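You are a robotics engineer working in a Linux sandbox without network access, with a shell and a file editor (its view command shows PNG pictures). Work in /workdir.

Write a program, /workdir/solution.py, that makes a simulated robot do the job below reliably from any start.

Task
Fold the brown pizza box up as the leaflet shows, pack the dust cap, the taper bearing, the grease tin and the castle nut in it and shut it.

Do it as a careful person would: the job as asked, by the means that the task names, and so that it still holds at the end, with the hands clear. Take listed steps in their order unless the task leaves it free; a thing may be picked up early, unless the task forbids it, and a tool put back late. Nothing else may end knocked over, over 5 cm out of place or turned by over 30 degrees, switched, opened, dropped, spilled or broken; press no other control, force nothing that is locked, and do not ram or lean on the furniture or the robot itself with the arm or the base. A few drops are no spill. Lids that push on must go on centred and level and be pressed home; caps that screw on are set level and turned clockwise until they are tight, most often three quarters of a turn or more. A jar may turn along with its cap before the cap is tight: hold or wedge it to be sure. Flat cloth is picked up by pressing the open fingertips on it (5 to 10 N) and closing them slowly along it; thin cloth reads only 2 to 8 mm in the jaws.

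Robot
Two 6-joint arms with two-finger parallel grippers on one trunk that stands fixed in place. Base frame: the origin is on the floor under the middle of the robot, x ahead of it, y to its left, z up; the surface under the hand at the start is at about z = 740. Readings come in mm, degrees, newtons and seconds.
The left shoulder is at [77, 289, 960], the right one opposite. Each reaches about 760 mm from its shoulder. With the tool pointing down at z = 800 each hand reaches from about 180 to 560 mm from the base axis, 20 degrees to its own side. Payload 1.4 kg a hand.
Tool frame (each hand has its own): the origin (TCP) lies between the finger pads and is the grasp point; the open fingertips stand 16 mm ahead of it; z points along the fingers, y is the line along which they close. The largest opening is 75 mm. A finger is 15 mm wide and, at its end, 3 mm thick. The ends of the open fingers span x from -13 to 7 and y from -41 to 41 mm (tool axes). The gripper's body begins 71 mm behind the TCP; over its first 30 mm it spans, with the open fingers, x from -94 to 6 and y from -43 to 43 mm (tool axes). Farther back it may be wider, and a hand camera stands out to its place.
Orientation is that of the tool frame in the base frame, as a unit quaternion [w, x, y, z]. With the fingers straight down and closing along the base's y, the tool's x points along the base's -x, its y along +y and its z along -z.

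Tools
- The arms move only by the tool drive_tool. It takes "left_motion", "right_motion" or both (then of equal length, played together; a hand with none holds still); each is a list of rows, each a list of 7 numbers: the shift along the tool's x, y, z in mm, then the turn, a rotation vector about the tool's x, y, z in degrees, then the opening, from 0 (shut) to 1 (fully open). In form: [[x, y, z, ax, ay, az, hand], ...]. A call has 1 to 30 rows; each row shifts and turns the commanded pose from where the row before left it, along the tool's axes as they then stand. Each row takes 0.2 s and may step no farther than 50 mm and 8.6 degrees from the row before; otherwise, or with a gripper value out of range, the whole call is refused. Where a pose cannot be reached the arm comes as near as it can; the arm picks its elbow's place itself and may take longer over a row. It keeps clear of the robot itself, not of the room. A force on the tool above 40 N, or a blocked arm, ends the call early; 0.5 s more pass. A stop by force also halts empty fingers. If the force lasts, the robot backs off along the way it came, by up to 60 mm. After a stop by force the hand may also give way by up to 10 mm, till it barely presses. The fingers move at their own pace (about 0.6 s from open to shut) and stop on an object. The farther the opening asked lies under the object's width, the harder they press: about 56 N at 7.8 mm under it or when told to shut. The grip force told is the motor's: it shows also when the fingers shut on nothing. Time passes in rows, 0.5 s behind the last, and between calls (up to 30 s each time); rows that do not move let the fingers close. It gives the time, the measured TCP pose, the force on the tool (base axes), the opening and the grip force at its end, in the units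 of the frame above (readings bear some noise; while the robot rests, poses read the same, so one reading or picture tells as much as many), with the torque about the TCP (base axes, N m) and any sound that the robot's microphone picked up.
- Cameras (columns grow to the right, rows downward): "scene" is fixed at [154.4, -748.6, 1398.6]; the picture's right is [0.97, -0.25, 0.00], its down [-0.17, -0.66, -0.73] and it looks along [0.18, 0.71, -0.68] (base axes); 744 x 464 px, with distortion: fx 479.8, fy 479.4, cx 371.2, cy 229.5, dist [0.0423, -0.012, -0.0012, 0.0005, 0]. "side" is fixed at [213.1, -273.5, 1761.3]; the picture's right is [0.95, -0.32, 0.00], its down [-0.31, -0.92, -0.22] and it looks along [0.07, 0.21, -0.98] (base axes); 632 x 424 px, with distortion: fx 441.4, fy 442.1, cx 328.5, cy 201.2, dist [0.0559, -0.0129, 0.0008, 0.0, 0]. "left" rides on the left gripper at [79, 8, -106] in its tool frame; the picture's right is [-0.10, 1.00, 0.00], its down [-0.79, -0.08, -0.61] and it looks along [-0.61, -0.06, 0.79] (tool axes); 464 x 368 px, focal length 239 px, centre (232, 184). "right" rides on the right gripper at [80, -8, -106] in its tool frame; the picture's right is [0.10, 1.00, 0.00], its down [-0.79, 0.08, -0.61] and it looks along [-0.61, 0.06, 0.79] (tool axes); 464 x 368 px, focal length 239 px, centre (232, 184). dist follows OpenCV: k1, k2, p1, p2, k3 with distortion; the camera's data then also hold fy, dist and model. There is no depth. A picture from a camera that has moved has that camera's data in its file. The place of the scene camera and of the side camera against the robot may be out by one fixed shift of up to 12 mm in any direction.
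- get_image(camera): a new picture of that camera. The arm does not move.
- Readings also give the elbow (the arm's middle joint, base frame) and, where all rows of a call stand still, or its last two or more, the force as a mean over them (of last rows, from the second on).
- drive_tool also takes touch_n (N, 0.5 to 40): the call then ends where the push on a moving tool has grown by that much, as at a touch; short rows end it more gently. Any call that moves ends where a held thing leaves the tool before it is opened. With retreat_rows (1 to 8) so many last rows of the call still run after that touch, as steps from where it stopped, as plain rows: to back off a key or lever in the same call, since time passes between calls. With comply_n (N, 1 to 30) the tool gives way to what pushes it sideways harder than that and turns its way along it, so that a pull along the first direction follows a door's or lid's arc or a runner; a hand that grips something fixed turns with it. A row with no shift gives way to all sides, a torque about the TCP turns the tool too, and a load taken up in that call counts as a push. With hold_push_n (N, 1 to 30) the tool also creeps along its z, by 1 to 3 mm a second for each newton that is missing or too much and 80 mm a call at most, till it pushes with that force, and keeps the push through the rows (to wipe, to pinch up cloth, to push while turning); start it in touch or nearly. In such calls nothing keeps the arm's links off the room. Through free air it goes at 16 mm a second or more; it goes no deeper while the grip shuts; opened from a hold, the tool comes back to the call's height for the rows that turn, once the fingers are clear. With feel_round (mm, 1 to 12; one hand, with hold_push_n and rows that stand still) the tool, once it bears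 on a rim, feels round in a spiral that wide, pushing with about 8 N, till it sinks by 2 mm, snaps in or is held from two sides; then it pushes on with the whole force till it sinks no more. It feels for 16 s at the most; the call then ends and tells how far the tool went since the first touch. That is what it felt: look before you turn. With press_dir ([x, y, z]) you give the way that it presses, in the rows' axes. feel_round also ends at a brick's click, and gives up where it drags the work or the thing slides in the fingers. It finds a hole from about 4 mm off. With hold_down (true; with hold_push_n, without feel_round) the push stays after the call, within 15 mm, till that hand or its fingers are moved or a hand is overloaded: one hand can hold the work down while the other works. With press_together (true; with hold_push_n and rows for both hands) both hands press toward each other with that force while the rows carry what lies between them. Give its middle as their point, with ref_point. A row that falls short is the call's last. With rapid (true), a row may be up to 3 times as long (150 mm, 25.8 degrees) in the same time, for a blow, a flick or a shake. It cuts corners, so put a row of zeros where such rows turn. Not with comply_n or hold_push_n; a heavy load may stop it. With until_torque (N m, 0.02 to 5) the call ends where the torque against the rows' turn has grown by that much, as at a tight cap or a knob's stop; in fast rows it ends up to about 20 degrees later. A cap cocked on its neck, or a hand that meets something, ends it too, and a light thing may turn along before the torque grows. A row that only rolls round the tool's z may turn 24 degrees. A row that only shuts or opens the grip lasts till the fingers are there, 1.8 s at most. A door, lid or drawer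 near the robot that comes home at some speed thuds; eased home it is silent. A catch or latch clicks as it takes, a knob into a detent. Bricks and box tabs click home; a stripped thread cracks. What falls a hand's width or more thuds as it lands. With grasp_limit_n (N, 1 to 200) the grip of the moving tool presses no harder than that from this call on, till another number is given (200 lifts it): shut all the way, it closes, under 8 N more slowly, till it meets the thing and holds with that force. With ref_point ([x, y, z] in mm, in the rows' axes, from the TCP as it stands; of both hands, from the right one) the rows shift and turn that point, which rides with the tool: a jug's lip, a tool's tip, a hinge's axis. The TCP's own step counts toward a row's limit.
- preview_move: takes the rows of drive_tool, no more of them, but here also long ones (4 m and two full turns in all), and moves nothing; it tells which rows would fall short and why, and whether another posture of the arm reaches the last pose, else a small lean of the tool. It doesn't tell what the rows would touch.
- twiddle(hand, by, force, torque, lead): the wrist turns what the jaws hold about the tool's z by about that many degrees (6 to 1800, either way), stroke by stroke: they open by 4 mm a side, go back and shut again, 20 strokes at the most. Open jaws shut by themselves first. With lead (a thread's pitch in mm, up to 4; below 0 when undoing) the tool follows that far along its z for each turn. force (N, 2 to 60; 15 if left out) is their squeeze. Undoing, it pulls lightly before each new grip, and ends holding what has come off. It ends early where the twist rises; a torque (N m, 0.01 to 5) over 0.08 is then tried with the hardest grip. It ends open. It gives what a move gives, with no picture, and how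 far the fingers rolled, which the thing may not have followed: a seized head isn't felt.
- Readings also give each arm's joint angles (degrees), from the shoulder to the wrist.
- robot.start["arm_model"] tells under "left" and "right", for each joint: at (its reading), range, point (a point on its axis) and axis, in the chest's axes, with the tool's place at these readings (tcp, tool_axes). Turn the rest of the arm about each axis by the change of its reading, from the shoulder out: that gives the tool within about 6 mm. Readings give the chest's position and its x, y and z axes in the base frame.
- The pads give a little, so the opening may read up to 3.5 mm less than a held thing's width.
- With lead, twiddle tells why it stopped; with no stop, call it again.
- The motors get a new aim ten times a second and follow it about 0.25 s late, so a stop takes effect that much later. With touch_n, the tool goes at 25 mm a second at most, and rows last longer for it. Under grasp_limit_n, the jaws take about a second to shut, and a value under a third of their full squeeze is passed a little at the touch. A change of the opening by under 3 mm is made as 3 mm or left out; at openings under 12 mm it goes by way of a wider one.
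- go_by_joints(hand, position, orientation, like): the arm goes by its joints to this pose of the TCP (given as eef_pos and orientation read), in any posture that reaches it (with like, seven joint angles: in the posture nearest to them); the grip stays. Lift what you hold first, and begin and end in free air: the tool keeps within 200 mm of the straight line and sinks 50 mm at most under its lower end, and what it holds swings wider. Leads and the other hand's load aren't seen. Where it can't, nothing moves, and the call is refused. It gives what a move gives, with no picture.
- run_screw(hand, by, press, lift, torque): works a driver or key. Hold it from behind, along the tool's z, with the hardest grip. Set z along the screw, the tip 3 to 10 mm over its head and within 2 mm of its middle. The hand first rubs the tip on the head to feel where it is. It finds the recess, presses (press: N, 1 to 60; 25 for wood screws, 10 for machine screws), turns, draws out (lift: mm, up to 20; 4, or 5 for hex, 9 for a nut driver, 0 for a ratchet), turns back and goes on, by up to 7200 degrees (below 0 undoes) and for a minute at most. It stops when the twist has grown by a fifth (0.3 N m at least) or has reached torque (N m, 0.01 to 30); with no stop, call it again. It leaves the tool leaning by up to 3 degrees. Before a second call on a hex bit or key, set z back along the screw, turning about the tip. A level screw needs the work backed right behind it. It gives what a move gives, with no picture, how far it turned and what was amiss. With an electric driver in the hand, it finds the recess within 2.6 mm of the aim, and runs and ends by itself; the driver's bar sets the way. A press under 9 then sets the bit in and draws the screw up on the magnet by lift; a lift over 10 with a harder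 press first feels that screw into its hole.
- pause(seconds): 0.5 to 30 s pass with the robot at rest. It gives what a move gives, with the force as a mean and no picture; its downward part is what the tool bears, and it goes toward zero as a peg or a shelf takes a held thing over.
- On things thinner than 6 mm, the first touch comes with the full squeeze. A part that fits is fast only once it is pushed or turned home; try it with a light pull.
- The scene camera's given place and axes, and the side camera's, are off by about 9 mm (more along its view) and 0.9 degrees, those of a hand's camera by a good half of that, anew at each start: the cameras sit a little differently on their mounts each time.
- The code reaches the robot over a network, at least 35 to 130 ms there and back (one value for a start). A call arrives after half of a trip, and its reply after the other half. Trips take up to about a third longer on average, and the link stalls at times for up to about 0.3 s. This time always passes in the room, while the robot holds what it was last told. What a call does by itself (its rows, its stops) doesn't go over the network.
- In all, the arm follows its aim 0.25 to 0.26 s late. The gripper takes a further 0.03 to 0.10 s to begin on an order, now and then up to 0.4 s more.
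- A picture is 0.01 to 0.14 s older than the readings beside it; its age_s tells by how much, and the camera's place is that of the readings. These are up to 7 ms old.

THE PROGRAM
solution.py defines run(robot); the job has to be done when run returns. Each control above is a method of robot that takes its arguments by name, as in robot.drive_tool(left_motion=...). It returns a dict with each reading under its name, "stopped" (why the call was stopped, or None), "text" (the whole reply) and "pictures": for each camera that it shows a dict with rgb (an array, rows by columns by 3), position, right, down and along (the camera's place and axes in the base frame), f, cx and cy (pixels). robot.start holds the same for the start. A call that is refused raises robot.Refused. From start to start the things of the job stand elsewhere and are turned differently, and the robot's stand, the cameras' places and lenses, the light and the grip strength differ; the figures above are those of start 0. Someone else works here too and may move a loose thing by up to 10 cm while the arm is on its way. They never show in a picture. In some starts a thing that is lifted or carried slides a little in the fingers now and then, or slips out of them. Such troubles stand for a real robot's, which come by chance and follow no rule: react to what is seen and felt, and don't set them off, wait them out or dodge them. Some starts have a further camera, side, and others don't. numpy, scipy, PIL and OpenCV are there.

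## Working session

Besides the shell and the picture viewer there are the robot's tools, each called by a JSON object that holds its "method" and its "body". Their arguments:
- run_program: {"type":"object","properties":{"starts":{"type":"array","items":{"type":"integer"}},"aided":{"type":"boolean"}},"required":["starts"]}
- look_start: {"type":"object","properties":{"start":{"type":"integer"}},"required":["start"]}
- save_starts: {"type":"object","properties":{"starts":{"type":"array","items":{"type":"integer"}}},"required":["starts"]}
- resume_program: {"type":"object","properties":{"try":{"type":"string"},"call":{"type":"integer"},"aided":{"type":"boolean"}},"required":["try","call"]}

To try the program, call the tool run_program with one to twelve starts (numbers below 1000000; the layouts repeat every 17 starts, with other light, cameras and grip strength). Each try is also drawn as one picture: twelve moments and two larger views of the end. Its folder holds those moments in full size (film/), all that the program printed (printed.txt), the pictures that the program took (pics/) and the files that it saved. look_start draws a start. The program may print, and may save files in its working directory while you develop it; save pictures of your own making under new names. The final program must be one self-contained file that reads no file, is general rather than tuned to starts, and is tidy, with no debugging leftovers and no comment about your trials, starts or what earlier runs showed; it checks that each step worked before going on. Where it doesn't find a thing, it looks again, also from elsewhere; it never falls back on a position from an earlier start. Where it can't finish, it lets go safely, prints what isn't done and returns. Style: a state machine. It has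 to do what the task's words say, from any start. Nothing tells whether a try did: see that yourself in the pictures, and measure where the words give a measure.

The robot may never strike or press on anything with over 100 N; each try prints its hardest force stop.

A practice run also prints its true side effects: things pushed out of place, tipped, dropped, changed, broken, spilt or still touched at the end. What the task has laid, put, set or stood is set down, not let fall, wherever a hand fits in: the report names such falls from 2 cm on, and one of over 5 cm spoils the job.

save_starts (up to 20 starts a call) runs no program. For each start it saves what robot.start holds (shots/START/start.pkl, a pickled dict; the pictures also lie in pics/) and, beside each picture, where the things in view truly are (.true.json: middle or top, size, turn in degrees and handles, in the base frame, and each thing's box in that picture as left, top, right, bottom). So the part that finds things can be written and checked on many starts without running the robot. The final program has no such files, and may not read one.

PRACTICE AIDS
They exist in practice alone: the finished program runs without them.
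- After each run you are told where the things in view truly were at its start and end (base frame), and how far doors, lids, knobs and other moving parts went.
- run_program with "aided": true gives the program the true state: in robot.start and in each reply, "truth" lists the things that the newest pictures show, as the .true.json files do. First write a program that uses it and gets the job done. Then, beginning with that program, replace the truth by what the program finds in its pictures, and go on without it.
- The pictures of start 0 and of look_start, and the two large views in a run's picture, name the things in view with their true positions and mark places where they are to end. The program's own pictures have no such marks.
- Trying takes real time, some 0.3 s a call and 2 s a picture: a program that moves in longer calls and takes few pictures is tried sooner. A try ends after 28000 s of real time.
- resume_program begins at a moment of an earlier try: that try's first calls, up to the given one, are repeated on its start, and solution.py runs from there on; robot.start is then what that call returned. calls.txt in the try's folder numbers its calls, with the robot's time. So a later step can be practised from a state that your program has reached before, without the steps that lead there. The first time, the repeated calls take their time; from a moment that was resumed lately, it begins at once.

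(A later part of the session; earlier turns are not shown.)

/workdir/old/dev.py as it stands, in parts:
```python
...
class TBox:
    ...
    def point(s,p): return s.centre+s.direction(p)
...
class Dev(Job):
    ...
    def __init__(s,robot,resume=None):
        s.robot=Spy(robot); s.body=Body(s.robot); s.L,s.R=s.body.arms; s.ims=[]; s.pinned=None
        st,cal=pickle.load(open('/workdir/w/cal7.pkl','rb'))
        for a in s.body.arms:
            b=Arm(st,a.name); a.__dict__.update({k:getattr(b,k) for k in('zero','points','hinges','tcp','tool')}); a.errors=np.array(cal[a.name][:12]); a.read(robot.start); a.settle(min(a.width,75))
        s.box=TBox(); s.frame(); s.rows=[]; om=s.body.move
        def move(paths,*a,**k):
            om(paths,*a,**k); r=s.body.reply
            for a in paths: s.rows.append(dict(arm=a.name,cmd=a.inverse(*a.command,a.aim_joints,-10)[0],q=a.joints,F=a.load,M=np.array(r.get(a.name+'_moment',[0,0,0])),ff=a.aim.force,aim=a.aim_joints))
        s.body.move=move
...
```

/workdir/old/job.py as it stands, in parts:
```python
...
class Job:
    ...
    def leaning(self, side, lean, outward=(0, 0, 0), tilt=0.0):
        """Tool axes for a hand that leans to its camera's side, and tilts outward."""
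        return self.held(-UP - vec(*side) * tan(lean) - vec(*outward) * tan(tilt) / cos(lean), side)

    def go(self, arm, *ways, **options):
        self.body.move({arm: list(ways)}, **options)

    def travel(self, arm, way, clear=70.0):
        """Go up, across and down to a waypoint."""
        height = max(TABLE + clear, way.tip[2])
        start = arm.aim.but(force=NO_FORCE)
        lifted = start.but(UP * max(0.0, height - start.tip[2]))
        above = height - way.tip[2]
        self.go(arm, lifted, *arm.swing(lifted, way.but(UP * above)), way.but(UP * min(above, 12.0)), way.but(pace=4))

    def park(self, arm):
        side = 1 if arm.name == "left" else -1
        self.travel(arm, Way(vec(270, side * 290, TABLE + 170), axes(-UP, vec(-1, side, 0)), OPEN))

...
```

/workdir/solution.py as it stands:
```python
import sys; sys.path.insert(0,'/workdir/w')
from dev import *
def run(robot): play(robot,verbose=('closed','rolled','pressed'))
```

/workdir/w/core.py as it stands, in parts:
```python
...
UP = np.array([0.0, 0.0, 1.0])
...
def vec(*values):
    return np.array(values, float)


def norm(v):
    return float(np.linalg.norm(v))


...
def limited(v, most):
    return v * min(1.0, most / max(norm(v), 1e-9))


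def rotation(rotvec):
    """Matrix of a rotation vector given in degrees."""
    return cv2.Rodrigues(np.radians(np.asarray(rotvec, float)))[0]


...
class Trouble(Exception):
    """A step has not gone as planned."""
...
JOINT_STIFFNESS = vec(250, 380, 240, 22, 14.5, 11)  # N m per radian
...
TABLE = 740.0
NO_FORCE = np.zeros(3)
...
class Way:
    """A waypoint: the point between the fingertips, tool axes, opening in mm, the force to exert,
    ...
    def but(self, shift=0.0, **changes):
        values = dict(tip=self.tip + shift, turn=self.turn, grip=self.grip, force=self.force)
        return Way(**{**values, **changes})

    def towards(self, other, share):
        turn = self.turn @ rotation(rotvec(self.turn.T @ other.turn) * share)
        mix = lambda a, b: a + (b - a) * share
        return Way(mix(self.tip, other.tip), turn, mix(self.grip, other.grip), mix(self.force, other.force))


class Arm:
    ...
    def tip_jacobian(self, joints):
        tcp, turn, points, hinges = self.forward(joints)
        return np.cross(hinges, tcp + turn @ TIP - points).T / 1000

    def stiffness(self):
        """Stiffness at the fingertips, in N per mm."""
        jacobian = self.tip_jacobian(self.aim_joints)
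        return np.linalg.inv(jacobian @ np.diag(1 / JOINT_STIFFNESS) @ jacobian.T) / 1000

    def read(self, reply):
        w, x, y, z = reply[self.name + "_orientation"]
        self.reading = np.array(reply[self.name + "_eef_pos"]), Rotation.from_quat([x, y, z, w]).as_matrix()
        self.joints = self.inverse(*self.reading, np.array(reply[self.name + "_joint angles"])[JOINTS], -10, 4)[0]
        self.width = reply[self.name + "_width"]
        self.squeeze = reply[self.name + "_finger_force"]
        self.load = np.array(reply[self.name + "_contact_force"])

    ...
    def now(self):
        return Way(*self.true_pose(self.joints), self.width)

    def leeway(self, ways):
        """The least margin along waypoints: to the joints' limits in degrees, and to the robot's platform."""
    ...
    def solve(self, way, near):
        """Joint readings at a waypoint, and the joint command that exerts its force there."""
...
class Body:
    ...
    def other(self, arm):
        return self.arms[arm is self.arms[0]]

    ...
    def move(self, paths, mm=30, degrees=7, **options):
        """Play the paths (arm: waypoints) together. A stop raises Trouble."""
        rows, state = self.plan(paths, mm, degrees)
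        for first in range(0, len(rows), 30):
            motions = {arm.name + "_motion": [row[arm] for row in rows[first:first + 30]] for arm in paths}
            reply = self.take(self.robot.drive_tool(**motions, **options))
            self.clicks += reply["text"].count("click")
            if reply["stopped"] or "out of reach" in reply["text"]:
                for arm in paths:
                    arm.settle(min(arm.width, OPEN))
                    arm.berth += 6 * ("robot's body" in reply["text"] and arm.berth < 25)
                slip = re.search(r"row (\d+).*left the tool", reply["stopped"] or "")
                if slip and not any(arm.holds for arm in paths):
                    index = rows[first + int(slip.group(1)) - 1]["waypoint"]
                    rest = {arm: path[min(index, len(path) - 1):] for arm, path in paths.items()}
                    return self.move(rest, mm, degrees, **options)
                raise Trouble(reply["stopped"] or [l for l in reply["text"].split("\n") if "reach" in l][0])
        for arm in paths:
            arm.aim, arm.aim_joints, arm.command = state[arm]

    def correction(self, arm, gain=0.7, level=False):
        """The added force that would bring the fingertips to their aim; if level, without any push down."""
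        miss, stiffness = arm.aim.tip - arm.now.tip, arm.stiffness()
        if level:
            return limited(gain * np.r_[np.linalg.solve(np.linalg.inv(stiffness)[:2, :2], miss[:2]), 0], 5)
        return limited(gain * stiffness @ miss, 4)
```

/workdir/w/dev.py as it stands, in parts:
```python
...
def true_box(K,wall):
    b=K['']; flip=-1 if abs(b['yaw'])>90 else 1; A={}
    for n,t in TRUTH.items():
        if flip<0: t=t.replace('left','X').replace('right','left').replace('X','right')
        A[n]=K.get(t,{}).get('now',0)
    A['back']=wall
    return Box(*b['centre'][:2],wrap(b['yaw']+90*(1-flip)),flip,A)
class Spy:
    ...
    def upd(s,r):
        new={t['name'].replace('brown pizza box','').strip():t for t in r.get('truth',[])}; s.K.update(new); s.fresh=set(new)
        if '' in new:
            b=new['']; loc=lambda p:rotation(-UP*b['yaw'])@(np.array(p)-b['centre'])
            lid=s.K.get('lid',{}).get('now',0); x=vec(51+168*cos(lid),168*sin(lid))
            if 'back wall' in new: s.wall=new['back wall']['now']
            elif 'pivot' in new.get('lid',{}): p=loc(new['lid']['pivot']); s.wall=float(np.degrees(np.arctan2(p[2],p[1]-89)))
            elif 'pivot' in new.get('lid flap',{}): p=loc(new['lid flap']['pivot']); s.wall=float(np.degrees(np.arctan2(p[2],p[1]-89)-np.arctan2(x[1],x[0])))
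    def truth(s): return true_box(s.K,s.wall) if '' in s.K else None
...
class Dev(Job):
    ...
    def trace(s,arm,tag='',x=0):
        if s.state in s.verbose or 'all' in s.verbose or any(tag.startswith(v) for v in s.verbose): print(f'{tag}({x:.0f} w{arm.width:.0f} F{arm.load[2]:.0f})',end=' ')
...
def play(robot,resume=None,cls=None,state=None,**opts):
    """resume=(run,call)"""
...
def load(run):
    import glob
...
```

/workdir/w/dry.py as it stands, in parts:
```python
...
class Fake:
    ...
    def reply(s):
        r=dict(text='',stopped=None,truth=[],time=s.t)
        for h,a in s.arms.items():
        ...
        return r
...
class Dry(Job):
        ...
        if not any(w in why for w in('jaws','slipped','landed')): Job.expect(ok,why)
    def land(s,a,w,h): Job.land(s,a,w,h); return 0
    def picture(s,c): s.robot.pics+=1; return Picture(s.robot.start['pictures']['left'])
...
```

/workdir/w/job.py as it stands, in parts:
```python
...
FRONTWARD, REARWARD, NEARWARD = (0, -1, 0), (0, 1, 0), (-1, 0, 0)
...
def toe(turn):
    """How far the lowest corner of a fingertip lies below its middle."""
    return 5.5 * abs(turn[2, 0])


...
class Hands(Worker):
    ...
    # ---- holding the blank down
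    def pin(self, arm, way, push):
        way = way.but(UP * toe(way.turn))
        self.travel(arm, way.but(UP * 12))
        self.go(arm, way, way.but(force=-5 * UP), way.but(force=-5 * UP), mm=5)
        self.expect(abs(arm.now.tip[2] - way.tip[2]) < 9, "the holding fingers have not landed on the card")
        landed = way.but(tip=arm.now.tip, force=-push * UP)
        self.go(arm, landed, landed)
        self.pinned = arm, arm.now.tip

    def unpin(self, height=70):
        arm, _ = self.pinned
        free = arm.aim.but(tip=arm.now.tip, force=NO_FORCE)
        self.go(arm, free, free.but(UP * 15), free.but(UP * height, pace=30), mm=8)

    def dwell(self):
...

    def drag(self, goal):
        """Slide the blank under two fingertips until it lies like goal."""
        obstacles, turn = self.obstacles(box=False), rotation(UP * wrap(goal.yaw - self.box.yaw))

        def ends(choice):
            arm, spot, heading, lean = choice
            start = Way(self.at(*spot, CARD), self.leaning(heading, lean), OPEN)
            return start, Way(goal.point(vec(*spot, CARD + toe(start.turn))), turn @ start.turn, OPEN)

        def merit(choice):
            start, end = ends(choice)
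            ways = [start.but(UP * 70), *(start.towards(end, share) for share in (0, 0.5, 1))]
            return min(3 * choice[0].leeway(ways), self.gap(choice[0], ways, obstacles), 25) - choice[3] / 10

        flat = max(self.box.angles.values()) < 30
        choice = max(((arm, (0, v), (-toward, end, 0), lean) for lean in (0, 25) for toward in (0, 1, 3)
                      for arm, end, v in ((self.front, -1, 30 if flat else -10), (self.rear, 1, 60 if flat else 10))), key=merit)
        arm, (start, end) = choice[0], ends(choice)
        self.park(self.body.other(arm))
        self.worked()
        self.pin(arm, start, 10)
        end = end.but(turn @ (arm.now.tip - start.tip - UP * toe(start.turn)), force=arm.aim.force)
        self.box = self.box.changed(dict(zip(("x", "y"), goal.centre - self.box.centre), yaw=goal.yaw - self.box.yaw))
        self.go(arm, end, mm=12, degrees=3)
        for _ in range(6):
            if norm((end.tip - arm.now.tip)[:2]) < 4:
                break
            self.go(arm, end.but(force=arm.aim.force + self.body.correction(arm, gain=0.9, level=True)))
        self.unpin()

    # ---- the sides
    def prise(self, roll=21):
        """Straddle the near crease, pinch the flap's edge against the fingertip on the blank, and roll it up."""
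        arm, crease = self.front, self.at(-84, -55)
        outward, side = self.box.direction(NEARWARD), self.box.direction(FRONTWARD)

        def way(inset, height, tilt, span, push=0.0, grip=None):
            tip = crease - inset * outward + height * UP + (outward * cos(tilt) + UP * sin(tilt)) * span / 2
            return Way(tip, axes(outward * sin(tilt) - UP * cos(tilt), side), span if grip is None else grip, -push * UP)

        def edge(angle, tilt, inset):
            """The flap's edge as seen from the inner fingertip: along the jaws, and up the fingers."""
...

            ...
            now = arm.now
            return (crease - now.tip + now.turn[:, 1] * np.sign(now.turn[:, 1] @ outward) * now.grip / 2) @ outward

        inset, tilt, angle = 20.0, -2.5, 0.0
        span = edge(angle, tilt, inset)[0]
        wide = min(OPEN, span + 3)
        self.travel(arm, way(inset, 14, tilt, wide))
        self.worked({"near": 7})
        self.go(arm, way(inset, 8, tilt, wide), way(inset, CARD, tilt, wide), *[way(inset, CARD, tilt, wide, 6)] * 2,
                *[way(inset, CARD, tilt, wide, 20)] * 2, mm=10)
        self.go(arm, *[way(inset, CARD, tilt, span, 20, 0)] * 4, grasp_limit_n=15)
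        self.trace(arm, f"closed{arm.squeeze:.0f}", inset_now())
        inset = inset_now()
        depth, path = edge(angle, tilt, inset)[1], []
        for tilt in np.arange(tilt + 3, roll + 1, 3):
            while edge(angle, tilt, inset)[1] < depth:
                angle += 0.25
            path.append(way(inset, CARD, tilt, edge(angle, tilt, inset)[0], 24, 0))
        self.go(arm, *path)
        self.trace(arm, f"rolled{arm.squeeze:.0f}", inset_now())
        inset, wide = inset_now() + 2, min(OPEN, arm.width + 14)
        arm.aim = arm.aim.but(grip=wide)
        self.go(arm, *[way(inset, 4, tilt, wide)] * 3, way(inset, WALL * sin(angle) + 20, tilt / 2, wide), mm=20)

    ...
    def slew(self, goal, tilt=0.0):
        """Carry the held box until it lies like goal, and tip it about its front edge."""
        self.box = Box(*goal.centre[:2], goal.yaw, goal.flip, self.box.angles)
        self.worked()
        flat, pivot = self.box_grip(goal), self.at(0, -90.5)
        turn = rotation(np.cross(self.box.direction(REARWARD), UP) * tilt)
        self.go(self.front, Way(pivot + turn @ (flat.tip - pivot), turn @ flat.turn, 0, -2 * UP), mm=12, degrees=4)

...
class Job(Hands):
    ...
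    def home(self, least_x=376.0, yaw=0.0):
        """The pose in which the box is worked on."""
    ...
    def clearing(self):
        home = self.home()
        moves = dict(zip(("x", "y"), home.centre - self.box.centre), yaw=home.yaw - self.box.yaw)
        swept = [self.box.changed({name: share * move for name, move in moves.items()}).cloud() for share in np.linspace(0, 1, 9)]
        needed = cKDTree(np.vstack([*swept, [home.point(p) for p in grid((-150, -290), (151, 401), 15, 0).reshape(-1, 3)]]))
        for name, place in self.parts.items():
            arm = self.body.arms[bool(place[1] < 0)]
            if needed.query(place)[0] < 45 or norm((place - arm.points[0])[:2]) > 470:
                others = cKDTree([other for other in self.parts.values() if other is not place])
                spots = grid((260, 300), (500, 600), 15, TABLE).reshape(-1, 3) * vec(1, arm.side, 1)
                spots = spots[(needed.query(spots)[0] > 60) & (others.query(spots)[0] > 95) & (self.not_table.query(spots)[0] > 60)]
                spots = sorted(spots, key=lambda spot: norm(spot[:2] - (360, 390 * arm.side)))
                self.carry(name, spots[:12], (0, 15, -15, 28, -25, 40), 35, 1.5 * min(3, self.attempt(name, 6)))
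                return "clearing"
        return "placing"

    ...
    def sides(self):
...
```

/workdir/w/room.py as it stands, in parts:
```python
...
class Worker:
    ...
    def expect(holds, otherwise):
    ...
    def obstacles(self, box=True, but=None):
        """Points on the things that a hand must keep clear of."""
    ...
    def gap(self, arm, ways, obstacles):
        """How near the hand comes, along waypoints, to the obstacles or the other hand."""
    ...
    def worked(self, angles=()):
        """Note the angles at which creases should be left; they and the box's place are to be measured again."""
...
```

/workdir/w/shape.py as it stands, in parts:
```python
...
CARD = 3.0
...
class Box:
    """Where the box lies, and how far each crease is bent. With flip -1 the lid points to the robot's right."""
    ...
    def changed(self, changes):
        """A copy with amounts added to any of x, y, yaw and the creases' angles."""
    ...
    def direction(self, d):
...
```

```bash
cd /workdir; cat w/shape.py; cat w/sight.py
```

```text
from core import *

# ----------------------------------------------------------------- the box
# Box frame: u runs across, away from the robot; v towards the lid; w up from the table.

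CARD = 3.0


def halves(*points):
    """An outline that is the same on both sides of the middle line."""
    return [*points, *[(-u, v) for u, v in points[::-1]]]


def net():
    """The panels of the blank: name, parent, a point on the crease, the way the panel points from it, its outline."""
    inner = halves((81, -146.5), (78, -195), (62, -195), (60, -198), (32, -198), (30, -195))
    panels = [("base", None, (0, 0), (0, 0), halves((84, -89), (84, 89))),
              ("front", "base", (0, -89), (0, -1), halves((85.5, -89), (85.5, -140))),
              ("top", "front", (0, -140), (0, -1), halves((81, -140), (81, -146.5))),
              ("inner", "top", (0, -146.5), (0, -1), inner),
              ("back", "base", (0, 89), (0, 1), halves((84, 89), (84, 140))),
              ("lid", "back", (0, 140), (0, 1), halves((79.5, 140), (79.5, 308))),
              ("flap", "lid", (0, 308), (0, 1), halves((75, 308), (63, 352)))]
    ear = [(87, 86), (133, 86), (133, 125), (123, 145), (87, 145)]
    wing = [(79.5, 143), (88, 146), (96.2, 153.5), (110.8, 171.7), (122.6, 194.5), (122.6, 286), (79.5, 302.7)]
    for s, side in ((-1, "near"), (1, "far")):
        panels.append((side, "base", (84 * s, 0), (s, 0), [(84 * s, -86), (135 * s, -86), (135 * s, 86), (84 * s, 86)]))
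        for end, name in ((-1, "front"), (1, "back")):
            panels.append((f"{side} {name} ear", side, (0, 86 * end), (0, end), [(s * u, end * v) for u, v in ear]))
        panels.append((f"{side} wing", "lid", (79.5 * s, 0), (s, 0), [(s * u, v) for u, v in wing]))
    return panels


def net_map():
    """The number of the panel at each half millimetre of the flat blank, or -1."""
    chart = np.full((1200, 600), -1, np.int16)
    for number, panel in enumerate(NET):
        cv2.fillPoly(chart, [np.round(2 * (np.array(panel[4]) + MAP_CORNER)).astype(np.int32)], number)
    return chart


def net_rims():
    """Points all round each panel: the panel's number, the point, the way along the rim and the way out."""
    rims = []
    for number, panel in enumerate(NET):
        outline = np.c_[panel[4], np.zeros(len(panel[4]))]
        sense = np.sign(np.cross(outline, np.roll(outline, -1, 0))[:, 2].sum())
        for a, b in zip(outline, np.roll(outline, -1, 0)):
            along = unit(b - a)
            rims += [(number, a + far * along, along, sense * np.cross(along, UP))
                     for far in np.arange(4, norm(b - a) - 3.9, 4.0)]
    return [np.array(column) for column in zip(*rims)]


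def carried_by(name):
    """The numbers of a panel and of all that hang on it."""
    return [PANELS.index(name), *[number for panel in NET if panel[1] == name for number in carried_by(panel[0])]]


NET = net()
PANELS = [panel[0] for panel in NET]
RESTS = {name: (-80 if "ear" in name else -10, 96 if name in ("back", "lid") else 115) for name in PANELS}
MAP_CORNER = vec(150, 220)
NET_MAP = net_map()
RIM_PANEL, RIM_POINT, RIM_ALONG, RIM_OUT = net_rims()
RIM_CUT = NET_MAP[tuple(np.round(2 * ((RIM_POINT + RIM_OUT)[:, :2] + MAP_CORNER)).astype(int).T[::-1])] < 0
FACE_CELLS = np.argwhere(NET_MAP[::20, ::20] >= 0) * 20
FACE_PANEL, FACE_POINT = NET_MAP[tuple(FACE_CELLS.T)], np.c_[FACE_CELLS[:, ::-1] / 2 - MAP_CORNER, 0 * FACE_CELLS[:, 0]]


class Box:
    """Where the box lies, and how far each crease is bent. With flip -1 the lid points to the robot's right."""

    def __init__(self, x, y, yaw, flip, angles=()):
        self.centre, self.yaw, self.flip = vec(x, y, TABLE), yaw, flip
        self.angles = {**dict.fromkeys(PANELS[1:], 0.0), **dict(angles)}

    def changed(self, changes):
        """A copy with amounts added to any of x, y, yaw and the creases' angles."""
        more = lambda name: changes.get(name, 0.0)
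        return Box(self.centre[0] + more("x"), self.centre[1] + more("y"), self.yaw + more("yaw"), self.flip,
                   {name: angle + more(name) for name, angle in self.angles.items()})

    def basis(self):
        return rotation(UP * self.yaw) * vec(1, self.flip, 1)

    def direction(self, d):
        return self.basis() @ np.array(d, float)

    def point(self, p):
        return self.centre + self.direction(p)

    def local(self, points):
        return (points - self.centre) @ self.basis()

    def frames(self):
        """For each panel the matrix and the shift that carry the flat blank's middle plane into the room."""
        turns, shifts = [self.basis()], [self.centre + UP * CARD / 2]
        for name, parent, crease, outward, _ in NET[1:]:
            turn, shift, crease = turns[PANELS.index(parent)], shifts[PANELS.index(parent)], vec(*crease, 0)
            fold = rotation(vec(outward[1], -outward[0], 0) * self.angles[name])
            turns.append(turn @ fold)
            shifts.append(shift + turn @ (crease - fold @ crease))
        return np.array(turns), np.array(shifts)

    def place(self, panels, points):
        """Where points of the flat blank are in the room."""
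        turns, shifts = self.frames()
        return np.einsum("nij,nj->ni", turns[panels], points) + shifts[panels]

    def cloud(self):
        return self.place(np.r_[RIM_PANEL, FACE_PANEL], np.r_[RIM_POINT, FACE_POINT])

    def hit(self, eye, rays):
        """After how many of their lengths rays from the eye first meet the card."""
        first = np.full(len(rays), np.inf)
        for number, (turn, shift) in enumerate(zip(*self.frames())):
            start, heading = (eye - shift) @ turn, rays @ turn
            for face in (-CARD / 2, 0, CARD / 2):
                far = (face - start[2]) / np.where(np.abs(heading[:, 2]) < 1e-6, 1e-6, heading[:, 2])
                cell = np.round(2 * (start[:2] + far[:, None] * heading[:, :2] + MAP_CORNER))
                u, v = np.clip(cell, 0, (599, 1199)).astype(int).T
                first = np.where((NET_MAP[v, u] == number) & (far > 0), np.minimum(first, far), first)
        return first

    def rims(self, eye):
        """The rims as seen from the eye: their outermost points on the flat blank and in the room, and the way
        that leads outward across the line of sight."""
        turns, shifts = (part[RIM_PANEL] for part in self.frames())
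        carry = lambda vectors: np.einsum("nij,nj->ni", turns, vectors)
        middle = carry(RIM_POINT) + shifts
        across = np.cross(middle - eye, carry(RIM_ALONG))
        across *= (np.sign((across * carry(RIM_OUT)).sum(1)) / (np.linalg.norm(across, axis=1) + 1e-9))[:, None]
        face = np.sign((across * turns[:, :, 2]).sum(1))[:, None] * CARD / 2
        return RIM_POINT + face * UP, middle + face * turns[:, :, 2], across

    def outline(self, eye, clear=5.0):
        """The rims that stand against the background, with so many mm clear of card beside them."""
        flat, points, across = self.rims(eye)
        keep = np.ones(len(points), bool)
        for gap in (0.7, clear / 2, clear):
            keep[keep] = np.isinf(self.hit(eye, (points + gap * across - eye)[keep]))
        return RIM_PANEL[keep], flat[keep], points[keep], across[keep]

    def cut_edges(self, eye, panels):
        """The cut edges of these panels that stand free of the table and are not hidden from the eye."""
        keep = RIM_CUT & np.isin(RIM_PANEL, panels)
        points = self.place(RIM_PANEL[keep], RIM_POINT[keep])
        shown = (points[:, 2] > TABLE + 12) & (self.hit(eye, points - eye) > 0.98)
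        keep[keep] = shown
        return RIM_PANEL[keep], RIM_POINT[keep], points[shown], self.rims(eye)[2][keep]
from shape import *

# ------------------------------------------------------------------- sight

TABLE_TONE, CARD_TONE = 0.27, 0.68  # on a scale from 0, the table's blue, to 1, the card's brown


def descend(misses, spreads, scale, start=None, rounds=2):
    """The changes, of the given prior spreads, that make the misses small; a miss far beyond scale counts little.
    Also gives the information matrix and the misses that remain."""
    x = np.zeros(len(spreads)) if start is None else start
    for _ in range(rounds):
        left = misses(x)
        slope = np.array([(misses(x + 0.01 * step) - left) / 0.01 for step in np.eye(len(x))]).T
        for _ in range(8):
            weighted = slope.T / (1 + (left / scale) ** 2)
            information = weighted @ slope + np.diag(spreads ** -2.0)
            step = -np.linalg.solve(information, weighted @ left + x / spreads ** 2)
            x, left = x + step, left + slope @ step
    return x, information, left


class Picture:
    """A picture, with the place and the axes of the camera that took it."""

    def __init__(self, shot, arm=None):
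        self.eye, self.turn = arm.camera(arm.joints) if arm else camera_pose(shot)
        self.focal, self.middle = vec(shot["f"], shot.get("fy", shot["f"])), vec(shot["cx"], shot["cy"])
        self.distortion = shot.get("dist", (0.0,) * 5)
        logs = np.log(cv2.GaussianBlur(shot["rgb"].astype(np.float32), (0, 0), 0.7) + 8)
        self.light, warmth = logs.mean(2), logs[..., 0] - logs[..., 2]
        bluish = logs[(warmth < -0.13) & (self.light > 4.2)]
        red, green, blue = np.median(bluish - bluish[:, 2:], 0) if len(bluish) > 3000 else np.float32([-0.33, -0.18, 0])
        self.tone = (warmth - (red - blue)) / 0.72
        self.red = logs[..., 0] - logs[..., 1] - (red - green) + 0.45 * (red - blue)
        smooth = cv2.GaussianBlur(self.light, (0, 0), 0.7)
        self.busy = np.hypot(cv2.Sobel(smooth, -1, 1, 0), cv2.Sobel(smooth, -1, 0, 1)) / 8
        self.lines = cv2.GaussianBlur(np.minimum(self.busy, 0.12), (0, 0), 1.0) / 0.12
        self.open = np.ones(warmth.shape, np.float32)
        if arm:
            hand = arm.now
            for hull in (*both_fingers(FINGER_HULL, hand.grip), PALM_HULL):
                corners = cv2.convexHull(self.project(hand.tip - GIVE + hull @ hand.turn.T).astype(np.int32))
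                cv2.polylines(cv2.fillPoly(self.open, [corners], 0), [corners], True, 0, 15)

    def project(self, points, nudge=np.zeros(6)):
        """Pixels of points, as if the camera were shifted and turned by nudge along its own axes."""
        seen = ((points - self.eye) @ self.turn - nudge[:3]) @ rotation(nudge[3:])
        depth = np.maximum(seen[..., 2], 0.4 * np.abs(seen[..., :2]).max(-1) + 1e-6)
        x, y = seen[..., 0] / depth, seen[..., 1] / depth
        k1, k2, p1, p2, k3 = self.distortion
        square = np.minimum(x * x + y * y, 1.5)
        gain = 1 + square * (k1 + square * (k2 + square * k3))
        bent = (x * gain + 2 * p1 * x * y + p2 * (square + 2 * x * x), y * gain + 2 * p2 * x * y + p1 * (square + 2 * y * y))
        return np.stack(bent, -1) * self.focal + self.middle

    def hide(self, balls):
        """Leave out what these balls cover."""
        depths = (balls[:, :3] - self.eye) @ self.turn[:, 2]
        for pixel, depth, radius in zip(self.project(balls[:, :3]), depths, balls[:, 3]):
            if depth > 60:
                cv2.circle(self.open, tuple(map(int, pixel)), int(self.focal[0] * (radius + 12) / depth), 0, -1)

    def cover(self, outlines):
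        """The pixels that flat shapes cover."""
        mask = np.zeros(self.tone.shape, np.uint8)
        for outline in outlines:
            cv2.fillPoly(mask, [np.round(8 * self.project(outline)).astype(np.int32)], 1, shift=3)
        return mask

    def nudge(self, nudge):
        self.eye, self.turn = self.eye + self.turn @ nudge[:3], self.turn @ rotation(nudge[3:])

    def sample(self, layer, pixels):
        """A layer's values at a table of pixels; NaN outside the picture and on the camera's own gripper."""
        if not pixels.size:
            return np.zeros(pixels.shape[:2])
        pixels = pixels.astype(np.float32)
        values, shown = (cv2.remap(image, pixels, None, cv2.INTER_LINEAR) for image in (layer, self.open))
        return np.where(shown > 0.99, values, np.nan)

    def plan_view(self, points, slant):
        """The pixels of a table of points; those seen at more than this slant are put outside the picture."""
        rays = points - self.eye
        steep = np.hypot(rays[..., 0], rays[..., 1]) < -slant * rays[..., 2]
        return np.where(steep[..., None], self.project(points), -9.0)

    def profiles(self, layer, points, across, offsets):
        """A layer's values across rims, with the rims' pixels and normals."""
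        pixels = self.project(points)
        normals = self.project(points + across) - pixels
        along = self.project(points + np.cross(across, points - self.eye) / 200) - pixels
        along /= np.linalg.norm(along, axis=1, keepdims=True) + 1e-9
        normals -= along * (normals * along).sum(1, keepdims=True)
        normals /= np.linalg.norm(normals, axis=1, keepdims=True) + 1e-9
        return self.sample(layer, pixels[:, None] + offsets[:, None] * normals[:, None]), pixels, normals

    def match(self, box, window, panels):
        """Look across the rims of these panels, window pixels each way: for the step from card to table along the
        outline, and for a line along cut edges. Gives the rims where one is found, its pixels and normals, and how
        many rims lie in the picture."""
        offsets, found, shown = np.arange(-window - 3, window + 3.1, 0.25), [], 0
        nearness = np.exp(-(offsets[12:-12] / window) ** 2 / 3)
        for against_table in (True, False) if window < 5 else (True,):
            rims = box.outline(self.eye, max(5.0, window / 2)) if against_table else box.cut_edges(self.eye, panels)
            numbers, flat, points, across = (column[np.isin(rims[0], panels)] for column in rims)
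            values, pixels, normals = self.profiles(self.tone, points, across, offsets)
            if against_table:
                signs = np.where((values[:, :-24] > CARD_TONE) & (values[:, 24:] < TABLE_TONE), values[:, 8:-16] - values[:, 16:-8], 0)
                shown = int(np.isfinite(values[:, len(offsets) // 2]).sum())
            else:
                lines = self.profiles(self.lines, points, across, offsets)[0]
                signs = (lines[:, 12:-12] - np.maximum(lines[:, :-24], lines[:, 24:])) * (values > CARD_TONE).all(1)[:, None]
            signs = np.nan_to_num(signs) * nearness
            marks = pixels + offsets[signs.argmax(1) + 12, None] * normals
            found.append([column[signs.max(1) > 0.12] for column in (numbers, flat, marks, normals)])
        return [np.concatenate(column) for column in zip(*found)], shown


def search(box, picture, reach, turn, blur):
    """Try the box at all places within reach, turned by up to turn degrees either way. Gives the best, and the
    share of its outline that then has card blur mm inside it and table blur mm outside."""
    _, _, points, across = box.outline(picture.eye, 2 * blur)
    pairs = np.array([points - blur * across, points + blur * across])[:, ::1 + len(points) // 110] - box.centre
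    steps = np.arange(-(reach // blur), reach // blur + 0.5) * blur
    shifts = np.stack(np.meshgrid(steps, steps, 0.0), -1).reshape(-1, 1, 3)
    kind = (picture.tone > CARD_TONE).astype(np.float32) - (picture.tone < TABLE_TONE)
    best = -1.0, {}
    for yaw in np.linspace(-turn, turn, 1 + 2 * int(np.ceil(4 * turn / blur))):
        inside, outside = (np.nan_to_num(picture.sample(kind, picture.project(box.centre + shifts + side)))
                           for side in pairs @ rotation(UP * yaw).T)
        scores = ((inside > 0.5) & (outside < -0.5)).mean(1) - 0.5 * (inside < -0.5).mean(1)
        x, y, _ = shifts[scores.argmax(), 0]
        best = max(best, (scores.max(), {"x": x, "y": y, "yaw": yaw}), key=lambda found: found[0])
    return box.changed(best[1]), best[0]


def fit(box, pictures, spreads, wobble, windows, panels=range(len(NET))):
    """Lay the box's outline on the pictures by changing what spreads names, and each camera's pose by about
    wobble (mm, degrees). Gives the box, the cameras' nudges, the information matrix and the share that fits."""
    names, count = list(spreads), len(spreads)
    priors = np.r_[list(spreads.values()), np.tile(np.repeat(wobble, 3), len(pictures))]
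    x, eyes = np.zeros(len(priors)), [(picture.eye, picture.turn) for picture in pictures]
    changed = lambda x: box.changed(dict(zip(names, x)))

    def misses(x):
        return np.concatenate([
            ((picture.project(changed(x).place(numbers, flat), nudge) - marks) * normals).sum(1)
            for picture, nudge, ((numbers, flat, marks, normals), _) in zip(pictures, x[count:].reshape(-1, 6), matches)])

    for window in windows:
        matches = []
        for picture, nudge, eye in zip(pictures, x[count:].reshape(-1, 6), eyes):
            picture.nudge(nudge)
            matches.append(picture.match(changed(x), window, panels))
            picture.eye, picture.turn = eye
        x, information, left = descend(misses, priors, max(0.6, window / 6), x, rounds=1)
    share = (np.abs(left) < 1.2).sum() / max(1, sum(shown for _, shown in matches))
    return changed(x), x[count:].reshape(-1, 6), information, share, int((np.abs(left) < 1.2).sum())


def spot_blank(pictures, flip):
    """The flat blank's likeliest place, how well it shows there, and how many points of its outline fit closely."""
    box, score = max((search(Box(410, 0, 0, flip), picture, 240, 90, 20) for picture in pictures), key=lambda found: found[1])
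    fits = [fit(search(box, picture, 60, 10, 12)[0], [picture], {}, (30, 5), (20, 12, 6, 3, 2)) for picture in pictures]
    return box, score, sum(count for *_, count in fits)


class Sighting:
    """Pictures of the half-folded box. table is the outline of what is sure to be bare table."""

    def __init__(self, pictures, table):
        self.pictures = pictures
        self.grounds = [picture.open * ((picture.tone > CARD_TONE) * picture.cover([table]).astype(np.float32)
                                        - (picture.tone < TABLE_TONE)) for picture in pictures]

    def score(self, box, panels):
        """How well the box agrees with the pictures: in the card and table that it covers, and in the lines along
        the cut edges of these panels."""
        outlines = [np.c_[panel[4], np.zeros(len(panel[4]))] @ turn.T + shift for panel, turn, shift in zip(NET, *box.frames())]
        score = 0.0
        for picture, ground in zip(self.pictures, self.grounds):
            lines = picture.sample(picture.lines, picture.project(box.cut_edges(picture.eye, panels)[2])[None])
            score += np.nansum(lines - 0.3) + (ground * picture.cover(outlines)).sum() / 12
        return score

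    def sweep(self, box, moves, steps):
        """The best of the boxes whose creases are turned by one of the steps times moves."""
        panels = [number for name in moves for number in carried_by(name)]
        trials = [(box.changed({name: step * share for name, share in moves.items()}), step) for step in steps]
        trials = [(trial, step) for trial, step in trials
                  if not step or all(RESTS[name][0] <= trial.angles[name] <= RESTS[name][1] for name in moves)]
        return max(trials, key=lambda trial: self.score(trial[0], panels) - (trial[1] / 40) ** 2)[0]

    def settle(self, box, doubts):
        for steps in (np.arange(-132, 133, 4.0), np.arange(-6, 6.1, 1.5)):
            for name, parent, *_ in (panel for panel in NET if panel[0] in doubts):
                box = self.sweep(box, {name: 1}, steps)
                if parent in doubts and " " not in name:
                    box = self.sweep(box, {parent: 1, name: -1.25 if name == "lid" else -1}, steps)
        return box

    def measure(self, box, doubts, locked):
        """The box as the pictures show it. The creases in doubts may be anywhere, most likely as in box or as doubts
        has them from before; those in locked are as in box."""
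        loose = [number for name in doubts for number in carried_by(name)]
        place = {"x": 15, "y": 15, "yaw": 4}
        box = fit(box, self.pictures, place, (1, 0.25), (18, 10, 5), np.setdiff1d(range(len(NET)), loose))[0]
        starts = [box.changed({name: share * (before - box.angles[name]) for name, before in doubts.items()})
                  for share in ((0, 0.5, 1) if len(doubts) > 1 else (0,))]
        box = max(enumerate(self.settle(start, doubts) for start in starts),
                  key=lambda found: self.score(found[1], loose) - 3 * found[0])[1]
        spreads = {name: 4.0 if name in doubts else 1.5 for name in PANELS[1:] if name not in locked}
        return fit(box, self.pictures, {**place, **spreads}, (1, 0.25), (8, 4, 2.5))[0]

    def share(self, box):
        """How much of the box's outline the pictures bear out."""
        right = wrong = 0
        for picture, ground in zip(self.pictures, self.grounds):
            inside, outside = picture.profiles(ground, *box.outline(picture.eye, 8)[2:], vec(-3, 3))[0].T
            right += ((inside > -0.5) & (outside < -0.5)).sum()
            wrong += ((inside < -0.5) | (outside > 0.5)).sum()
        return right / (right + wrong + 10)


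class Calibration:
    """Finds the errors of both arms' readings from their cameras' views of the flat blank."""

    SPREADS = vec(1, 1.5, 1.5, 4, 3, 3, 14, 8, 6, 1, 1, 1, 6, 6, 6, 0.6, 0.6, 0.6)
    SCATTER = np.diag(np.repeat([0.4, 0.12], 3) ** 2)

    def __init__(self, arms):
        self.arms, self.views, self.places = arms, [], []

    def begin(self, box):
        """The blank lies somewhere new."""
        self.places.append(box)

    def forget(self):
        """Drop the views of the blank's last place."""
        self.places.pop()
        self.views = [view for view in self.views if view["place"] < len(self.places)]
        self.solve()

    def add(self, arm, picture):
        box = self.places[-1]
        for reach in (0, 72):
            found = search(box, picture, reach, 10, 12)[0] if reach else box
            _, nudges, information, share, count = fit(found, [picture], {}, (30, 5), (20, 12, 6, 3, 2))
            if share > 0.55 and count > 60:
                picture.nudge(nudges[0])
                weight = np.linalg.cholesky(np.linalg.inv(4 * np.linalg.inv(information) + self.SCATTER)).T
                self.views.append(dict(arm=arm, joints=arm.joints, place=len(self.places) - 1, weight=weight,
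                                       eye=found.local(picture.eye), turn=found.basis().T @ picture.turn))
                self.solve()
                return True
        return False

    def solve(self):
        """Gives how badly each view fits, in units of its own scatter."""
        def unpack(x):
            moves = [dict(zip(("x", "y", "yaw"), move)) for move in x[36:].reshape(-1, 3)]
            return dict(zip(self.arms, x[:36].reshape(2, 18))), [box.changed(move) for box, move in zip(self.places, moves)]

        def misses(x):
            (errors, places), rows = unpack(x), [np.zeros(0)]
            for view in self.views:
                (eye, turn), box = view["arm"].camera(view["joints"], errors[view["arm"]]), places[view["place"]]
                shift, twist = (box.local(eye) - view["eye"]) @ view["turn"], view["turn"].T @ box.basis().T @ turn
                rows.append(view["weight"] @ np.r_[shift, rotvec(twist)])
            return np.concatenate(rows)

        spreads = np.r_[self.SPREADS, self.SPREADS, np.tile((60, 60, 10), len(self.places))]
        x = np.r_[self.arms[0].errors, self.arms[1].errors, np.zeros(3 * len(self.places))]
        for scale in (40, 2.5):
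            x, _, left = descend(misses, spreads, scale, x, rounds=1)
        errors, self.places = unpack(x)
        for arm in self.arms:
            arm.errors = errors[arm]
        return np.sqrt((left.reshape(-1, 6) ** 2).mean(1))


def grid(low, high, step, height):
    return np.stack(np.meshgrid(np.arange(low[0], high[0], step), np.arange(low[1], high[1], step), float(height),
                                indexing="ij"), -1)[:, :, 0]


def disc(outer, inner=-1.0):
    """A filter that averages over a disc or a ring."""
    span = np.arange(-int(outer), int(outer) + 1)
    shape = (np.hypot(span[:, None], span) <= outer) & (np.hypot(span[:, None], span) > inner)
    return (shape / shape.sum()).astype(np.float32)


def spot_parts(picture, box, low, high):
    """The small round things between two corners that stand out from the table or the card. For each a row:
    x, y, how clearly it shows, and its tone, its redness and how busy its surface is."""
    points = grid(low, high, 2.0, TABLE + 10)
    pixels = picture.plan_view(points, 1.3)
    layers = [picture.sample(layer, pixels) for layer in (picture.tone, picture.red, picture.busy)]
    (tone, red, busy), coarse = layers, points[::2, ::2] - picture.eye
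    boxed = np.isfinite(box.hit(picture.eye, coarse.reshape(-1, 3))).reshape(coarse.shape[:2]).astype(np.uint8)
    boxed = cv2.resize(cv2.dilate(boxed, None), tone.shape[::-1]) > 0
    plain = (tone < TABLE_TONE) | (boxed & (tone > CARD_TONE) & (tone < 1.75) & (red < 0.24))
    seen = np.isfinite(tone).astype(np.float32)
    odd = np.nan_to_num(np.maximum(~plain, np.clip((busy - 0.03) / 0.04, 0, 1))).astype(np.float32) * seen
    mean = lambda layer, shape: cv2.filter2D(layer, -1, shape, borderType=cv2.BORDER_CONSTANT)
    scores = []
    for radius in (8, 13):
        inside, around = disc(radius), disc(radius + 9, radius + 4)
        score = mean(odd, inside) - 1.2 * mean(odd, around) / (mean(seen, around) + 1e-3)
        scores.append(score * (mean(seen, disc(radius + 5)) > 0.99) * (mean(seen, around) > 0.75))
    best, found = np.maximum(*scores), []
    while best.max() > 0.5:
        cell = np.unravel_index(best.argmax(), best.shape)
        big, middle = scores[1][cell] > scores[0][cell] - 0.1, points[cell]
        for _ in range(3):
            apart = np.linalg.norm(points - middle, axis=2)
            weight = odd * (apart < (36 if big else 26))
            middle = np.einsum("ij,ijk->k", weight, points) / weight.sum()
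        steepness = (picture.eye - middle)[2] / norm(picture.eye - middle)
        found.append([*middle[:2], best[cell] * steepness ** 4, *(np.nanmean(layer[apart < 16]) for layer in layers)])
        best[(apart < 40) | (best == best[cell])] = 0
    return found


def gather(spots):
    """Join the spots that several views show at one place. Gives each thing's colour, its place, and how busy
    its surface is; the best seen comes first."""
    groups, things = [], []
    for spot in sorted(map(np.array, spots), key=lambda spot: -spot[2]):
        group = next((group for group in groups if norm(group[0][:2] - spot[:2]) < 30), None)
        group.append(spot) if group else groups.append([spot])
    for group in sorted(map(np.array, groups), key=lambda group: -group[:, 2].sum()):
        x, y, _, tone, red, busy = np.average(group, 0, group[:, 2])
        colour = "red" if red > 0.08 + 0.12 * tone else "brass" if tone > 0.72 else "steel"
        things.append((colour, vec(x, y, TABLE), busy))
    return things
```

```bash
cd /workdir; export OMP_NUM_THREADS=1 OPENBLAS_NUM_THREADS=1; cat > /tmp/p.py <<'E'
import sys; sys.path.insert(0,'/workdir/w')
from dev import *
from ortho import truth
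for S in range(17):
    K={t['name'].replace('brown pizza box','').strip():t for t in truth(S).values()}
    b=true_box(K,0); print(S,b.centre[:2].round(),round(b.yaw),b.flip, 'lid',b.point(vec(0,200,0))[:2].round(),'front',b.point(vec(0,-120,0))[:2].round())
E
python3 /tmp/p.py; ls runs | tail -12; cat runs/072_start17/printed.txt | head -30
```

```text
0 [449. -31.] 13 1 lid [404. 164.] front [ 476. -148.]
1 [509. 106.] -22 1 lid [584. 291.] front [464.  -5.]
2 [309.  12.] 7 1 lid [285. 211.] front [ 324. -107.]
3 [530. -97.] 21 1 lid [458.  90.] front [ 573. -209.]
4 [456.  -7.] 26 -1 lid [ 544. -187.] front [403. 101.]
5 [394. -25.] 24 1 lid [313. 158.] front [ 443. -135.]
6 [ 416. -185.] 19 1 lid [351.   4.] front [ 455. -298.]
7 [433. -53.] 0 1 lid [433. 147.] front [ 433. -173.]
8 [310. 134.] 6 1 lid [289. 333.] front [323.  15.]
9 [346. 172.] 11 -1 lid [384. -24.] front [323. 290.]
10 [290.  -5.] 18 1 lid [228. 185.] front [ 327. -119.]
11 [508. -46.] 13 -1 lid [ 553. -241.] front [481.  71.]
12 [491.  22.] -11 1 lid [529. 218.] front [468. -96.]
13 [ 390. -109.] 7 1 lid [366.  90.] front [ 405. -228.]
14 [408. -96.] -19 1 lid [473.  93.] front [ 369. -209.]
15 [433.  36.] 8 1 lid [405. 234.] front [450. -83.]
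16 [404. -92.] -11 1 lid [442. 104.] front [ 381. -210.]
068_start9
069_start3
070_start7
071_start7
072_start17
072_start18
072_start19
072_start20
072_start21
072_start23
072_start27
072_start28

#0 finding t0 cal20 edge 146 foot 618 cap-3,6 bea-4,5 tin3,3 nut-0,3 
#75 clearing t130 tin4,3 bea-4,4 nut1,3 
#119 placing t202 [129 438 -34 13] [145 384 -52 7] [161 384 -52 7] [177 383 -52 7] [192 383 -53 7] [208 383 -52 7] [223 383 -52 7] [238 383 -53 7] [253 382 -53 7] [268 382 -53 7] [283 382 -53 7] [298 382 -53 7] [313 382 -52 7] 
!placing: 12 tries at the box's place have failed 
!Not done: bring the blank within reach, fold the sides up, fold the ears in, roll the front wall over, fold the back wall up, fold the wings in, fold the flap in, pack th 
end #315 t604 cpu28
```

```bash
cd /workdir; cat > /tmp/e.py <<'E'
import re
p='/workdir/w/job.py'; t=open(p).read()
a=t.index("    def pin(self"); b=t.index("    def unpin(")
t=t[:a]+'''    def bear(self, arm, way, push):
        """Press down at a waypoint until the arm reads about this push. Gives how much more had to be asked for."""
        more = 0.0
        for _ in range(4):
            self.go(arm, *[way.but(force=-(push + more) * UP)] * 2)
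            self.trace(arm, "bear", push + more)
            if arm.load[2] > push - 4:
                break
            more += min(7.0, push - 1 - arm.load[2])
        return -arm.aim.force[2] - push

    def pin(self, arm, way, push):
        way = way.but(UP * toe(way.turn))
        self.travel(arm, way.but(UP * 12))
        self.go(arm, way, way.but(force=-5 * UP), way.but(force=-5 * UP), mm=5)
        self.expect(abs(arm.now.tip[2] - way.tip[2]) < 9, "the holding fingers have not landed on the card")
        self.bear(arm, way.but(tip=arm.now.tip), push)
        self.pinned = arm, arm.now.tip

    def lift_off(self, arm, height):
        free = arm.aim.but(tip=arm.now.tip, force=NO_FORCE)
        return [free, free.but(UP * 15), free.but(UP * height, pace=30)]

'''+t[b:]
t=t.replace('''        arm, _ = self.pinned
        free = arm.aim.but(tip=arm.now.tip, force=NO_FORCE)
        self.go(arm, free, free.but(UP * 15), free.but(UP * height, pace=30), mm=8)
''','''        arm, _ = self.pinned
        self.go(arm, *self.lift_off(arm, height), mm=8)
''')
a=t.index("    def drag(self"); b=t.index("    # ---- the sides")
t=t[:a]+'''    def drag(self, goal):
        """Slide the blank under the shut fingers of both hands until it lies like goal."""
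        boxes = [self.box.towards(goal, share) for share in np.linspace(0, 1, 5)]
        cloud = self.box.cloud()
        around, standing = self.obstacles(box=False), cKDTree(np.vstack([cloud[cloud[:, 2] > TABLE + 12], self.wall[:1]]))

        def track(spot, heading, lean):
            turn = self.leaning(heading, lean)
            return [Way(box.point(vec(*spot, CARD)), rotation(UP * (box.yaw - self.box.yaw)) @ turn, 0) for box in boxes]

        def best_track(arm, end, places):
            def merit(choice):
                ways = track(*choice)
                return (min(3 * arm.leeway([ways[0].but(UP * 70), *ways]), self.gap(arm, ways, around),
                            self.gap(arm, ways[:1], standing), 25) - choice[2] / 10 - abs(choice[0][0]) / 50)

            return track(*max((((u, v), (-toward, end, 0), lean) for u in (0, -45, 45) for v in places
                               for toward in (0, 1, 3) for lean in (0, 25)), key=merit))

        self.park()
        started = self.box.angles["front"] > 4
        tracks = {self.front: best_track(self.front, -1, (-15,) if started else (-115, -165)),
                  self.rear: best_track(self.rear, 1, (260,) if started else (180, 250))}
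        self.worked()
        for arm, ways in tracks.items():
            self.pin(arm, ways[0], 11)
            taut = self.box.direction(FRONTWARD if arm is self.front else REARWARD)
            tracks[arm] = [way.but(arm.now.tip - ways[0].tip, force=arm.aim.force + taut) for way in ways[1:]]
        self.box = boxes[-1]
        self.body.move(tracks, mm=12, degrees=3)
        for _ in range(6):
            if all(norm((arm.aim.tip - arm.now.tip)[:2]) < 4 for arm in tracks):
                break
            self.body.move({arm: [arm.aim.but(force=arm.aim.force + self.body.correction(arm))] for arm in tracks})
        for arm in tracks:
            self.trace(arm, f"drag{arm.aim.force.round()}", norm((arm.aim.tip - arm.now.tip)[:2]))
        self.body.move({arm: self.lift_off(arm, 70) for arm in tracks}, mm=8)

'''+t[b:]
t=t.replace('''        self.go(arm, way(inset, 8, tilt, wide), way(inset, CARD, tilt, wide), *[way(inset, CARD, tilt, wide, 6)] * 2,
                *[way(inset, CARD, tilt, wide, 20)] * 2, mm=10)
        self.go(arm, *[way(inset, CARD, tilt, span, 20, 0)] * 4, grasp_limit_n=15)
''','''        self.go(arm, way(inset, 8, tilt, wide), way(inset, CARD, tilt, wide), *[way(inset, CARD, tilt, wide, 6)] * 2, mm=10)
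        push = 22 + self.bear(arm, way(inset, CARD, tilt, wide), 22)
        self.go(arm, *[way(inset, CARD, tilt, span, push, 0)] * 4, grasp_limit_n=15)
''')
t=t.replace("edge(angle, tilt, inset)[0], 24, 0))","edge(angle, tilt, inset)[0], push + 4, 0))")
t=t.replace('''        moves = dict(zip(("x", "y"), home.centre - self.box.centre), yaw=home.yaw - self.box.yaw)
        swept = [self.box.changed({name: share * move for name, move in moves.items()}).cloud() for share in np.linspace(0, 1, 9)]
''','''        swept = [self.box.towards(home, share).cloud() for share in np.linspace(0, 1, 9)]
''')
t=t.replace("self.box = Box(*goal.centre[:2], goal.yaw, goal.flip, self.box.angles)","self.box = self.box.towards(goal, 1)")
open(p,'w').write(t)

p='/workdir/w/shape.py'; t=open(p).read()
t=t.replace('''    def basis(self):''','''    def towards(self, other, share):
        """A copy that is moved by a share of the way to where the other lies."""
        x, y, _ = share * (other.centre - self.centre)
        return self.changed({"x": x, "y": y, "yaw": share * (other.yaw - self.yaw)})

    def basis(self):''')
open(p,'w').write(t)

p='/workdir/w/core.py'; t=open(p).read()
a=t.index("    def correction(")
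t=t[:a]+'''    def correction(self, arm):
        """The added level force that would bring the fingertips to their aim."""
        miss, softness = arm.aim.tip - arm.now.tip, arm.softness()
        return limited(0.9 * np.r_[np.linalg.solve(softness[:2, :2], miss[:2]), 0], 5)
'''
t=t.replace('''    def stiffness(self):
        """Stiffness at the fingertips, in N per mm."""
        jacobian = self.tip_jacobian(self.aim_joints)
        return np.linalg.inv(jacobian @ np.diag(1 / JOINT_STIFFNESS) @ jacobian.T) / 1000
''','''    def softness(self):
        """How the fingertips yield to a force, in mm per N."""
        jacobian = self.tip_jacobian(self.aim_joints)
        return 1000 * jacobian @ np.diag(1 / JOINT_STIFFNESS) @ jacobian.T
''')
t=t.replace('''                raise Trouble(reply["stopped"] or''','''                for arm in paths if slip else ():
                    arm.holds = None
                raise Trouble(reply["stopped"] or''')
open(p,'w').write(t)
E
python3 /tmp/e.py; grep -n "correction\|stiffness()" w/{core,room,job}.py; grep -n "left the tool" -r runs/072_start18/*.txt | head -5
```

```text
w/core.py:328:    def correction(self, arm):
w/job.py:120:            self.body.move({arm: [arm.aim.but(force=arm.aim.force + self.body.correction(arm))] for arm in tracks})
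runs/072_start18/printed.txt:4:!clearing: stopped in row 5 (right hand): the held thing left the tool cap1,1 
```

```bash
cd /workdir; export OMP_NUM_THREADS=1 OPENBLAS_NUM_THREADS=1; python3 - <<'E'
p='/workdir/w/dry.py'; t=open(p).read()
t=t.replace("    def land(s,a,w,h)","    def bear(s,a,w,p): s.go(a,w.but(force=-p*UP)); return 0\n    def sides(s): return Job.sides(s) if not os.environ.get('Q') else 'done'\n    def land(s,a,w,h)")
open(p,'w').write(t)
E
(Q=1 python3 w/dry.py 0 1 2 3 4 5 6 7 8 > /tmp/a.txt 2>&1 &  Q=1 python3 w/dry.py 9 10 11 12 13 14 15 16 > /tmp/b.txt 2>&1; wait); cat /tmp/a.txt /tmp/b.txt
```

```text
0 t 284 calls 118 pics 21 cpu 6 {} ['taper bearing', 'grease tin', 'castle nut']
1 t 279 calls 118 pics 21 cpu 7 {} ['dust cap', 'taper bearing', 'castle nut']
2 t 281 calls 118 pics 21 cpu 7 {} ['dust cap', 'taper bearing', 'castle nut']
3 t 313 calls 133 pics 22 cpu 11 {} ['dust cap', 'taper bearing', 'grease tin', 'castle nut']
4 t 301 calls 131 pics 22 cpu 7 {} ['dust cap', 'taper bearing', 'grease tin', 'castle nut']
5 t 293 calls 118 pics 21 cpu 6 {} ['dust cap', 'taper bearing', 'castle nut']
6 t 266 calls 106 pics 20 cpu 7 {} ['taper bearing', 'grease tin']
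7 t 298 calls 131 pics 22 cpu 7 {} ['dust cap', 'taper bearing', 'grease tin', 'castle nut']
8 t 289 calls 118 pics 21 cpu 7 {} ['dust cap', 'taper bearing', 'castle nut']
9 t 286 calls 118 pics 21 cpu 7 {} ['dust cap', 'taper bearing', 'castle nut']
10 t 280 calls 120 pics 21 cpu 7 {} ['taper bearing', 'grease tin', 'castle nut']
11 t 313 calls 131 pics 22 cpu 9 {} ['dust cap', 'taper bearing', 'grease tin', 'castle nut']
12 t 283 calls 118 pics 21 cpu 7 {'park lee': 0} ['dust cap', 'taper bearing', 'castle nut']
13 t 276 calls 119 pics 21 cpu 8 {'park lee': 0, 'pick gap': 1} ['dust cap', 'grease tin', 'castle nut']
14 t 295 calls 132 pics 22 cpu 9 {} ['dust cap', 'taper bearing', 'grease tin', 'castle nut']
15 t 293 calls 120 pics 21 cpu 7 {} ['dust cap', 'taper bearing', 'grease tin']
16 t 253 calls 105 pics 20 cpu 5 {} ['taper bearing', 'castle nut']
```

```bash
cd /workdir; cat > solution.py <<'E'
import sys; sys.path.insert(0,'/workdir/w')
from dev import *
def run(robot): play(robot,verbose=('closed','rolled','pressed','drag','bear','pick'))
E
```

```text
(no output)
```

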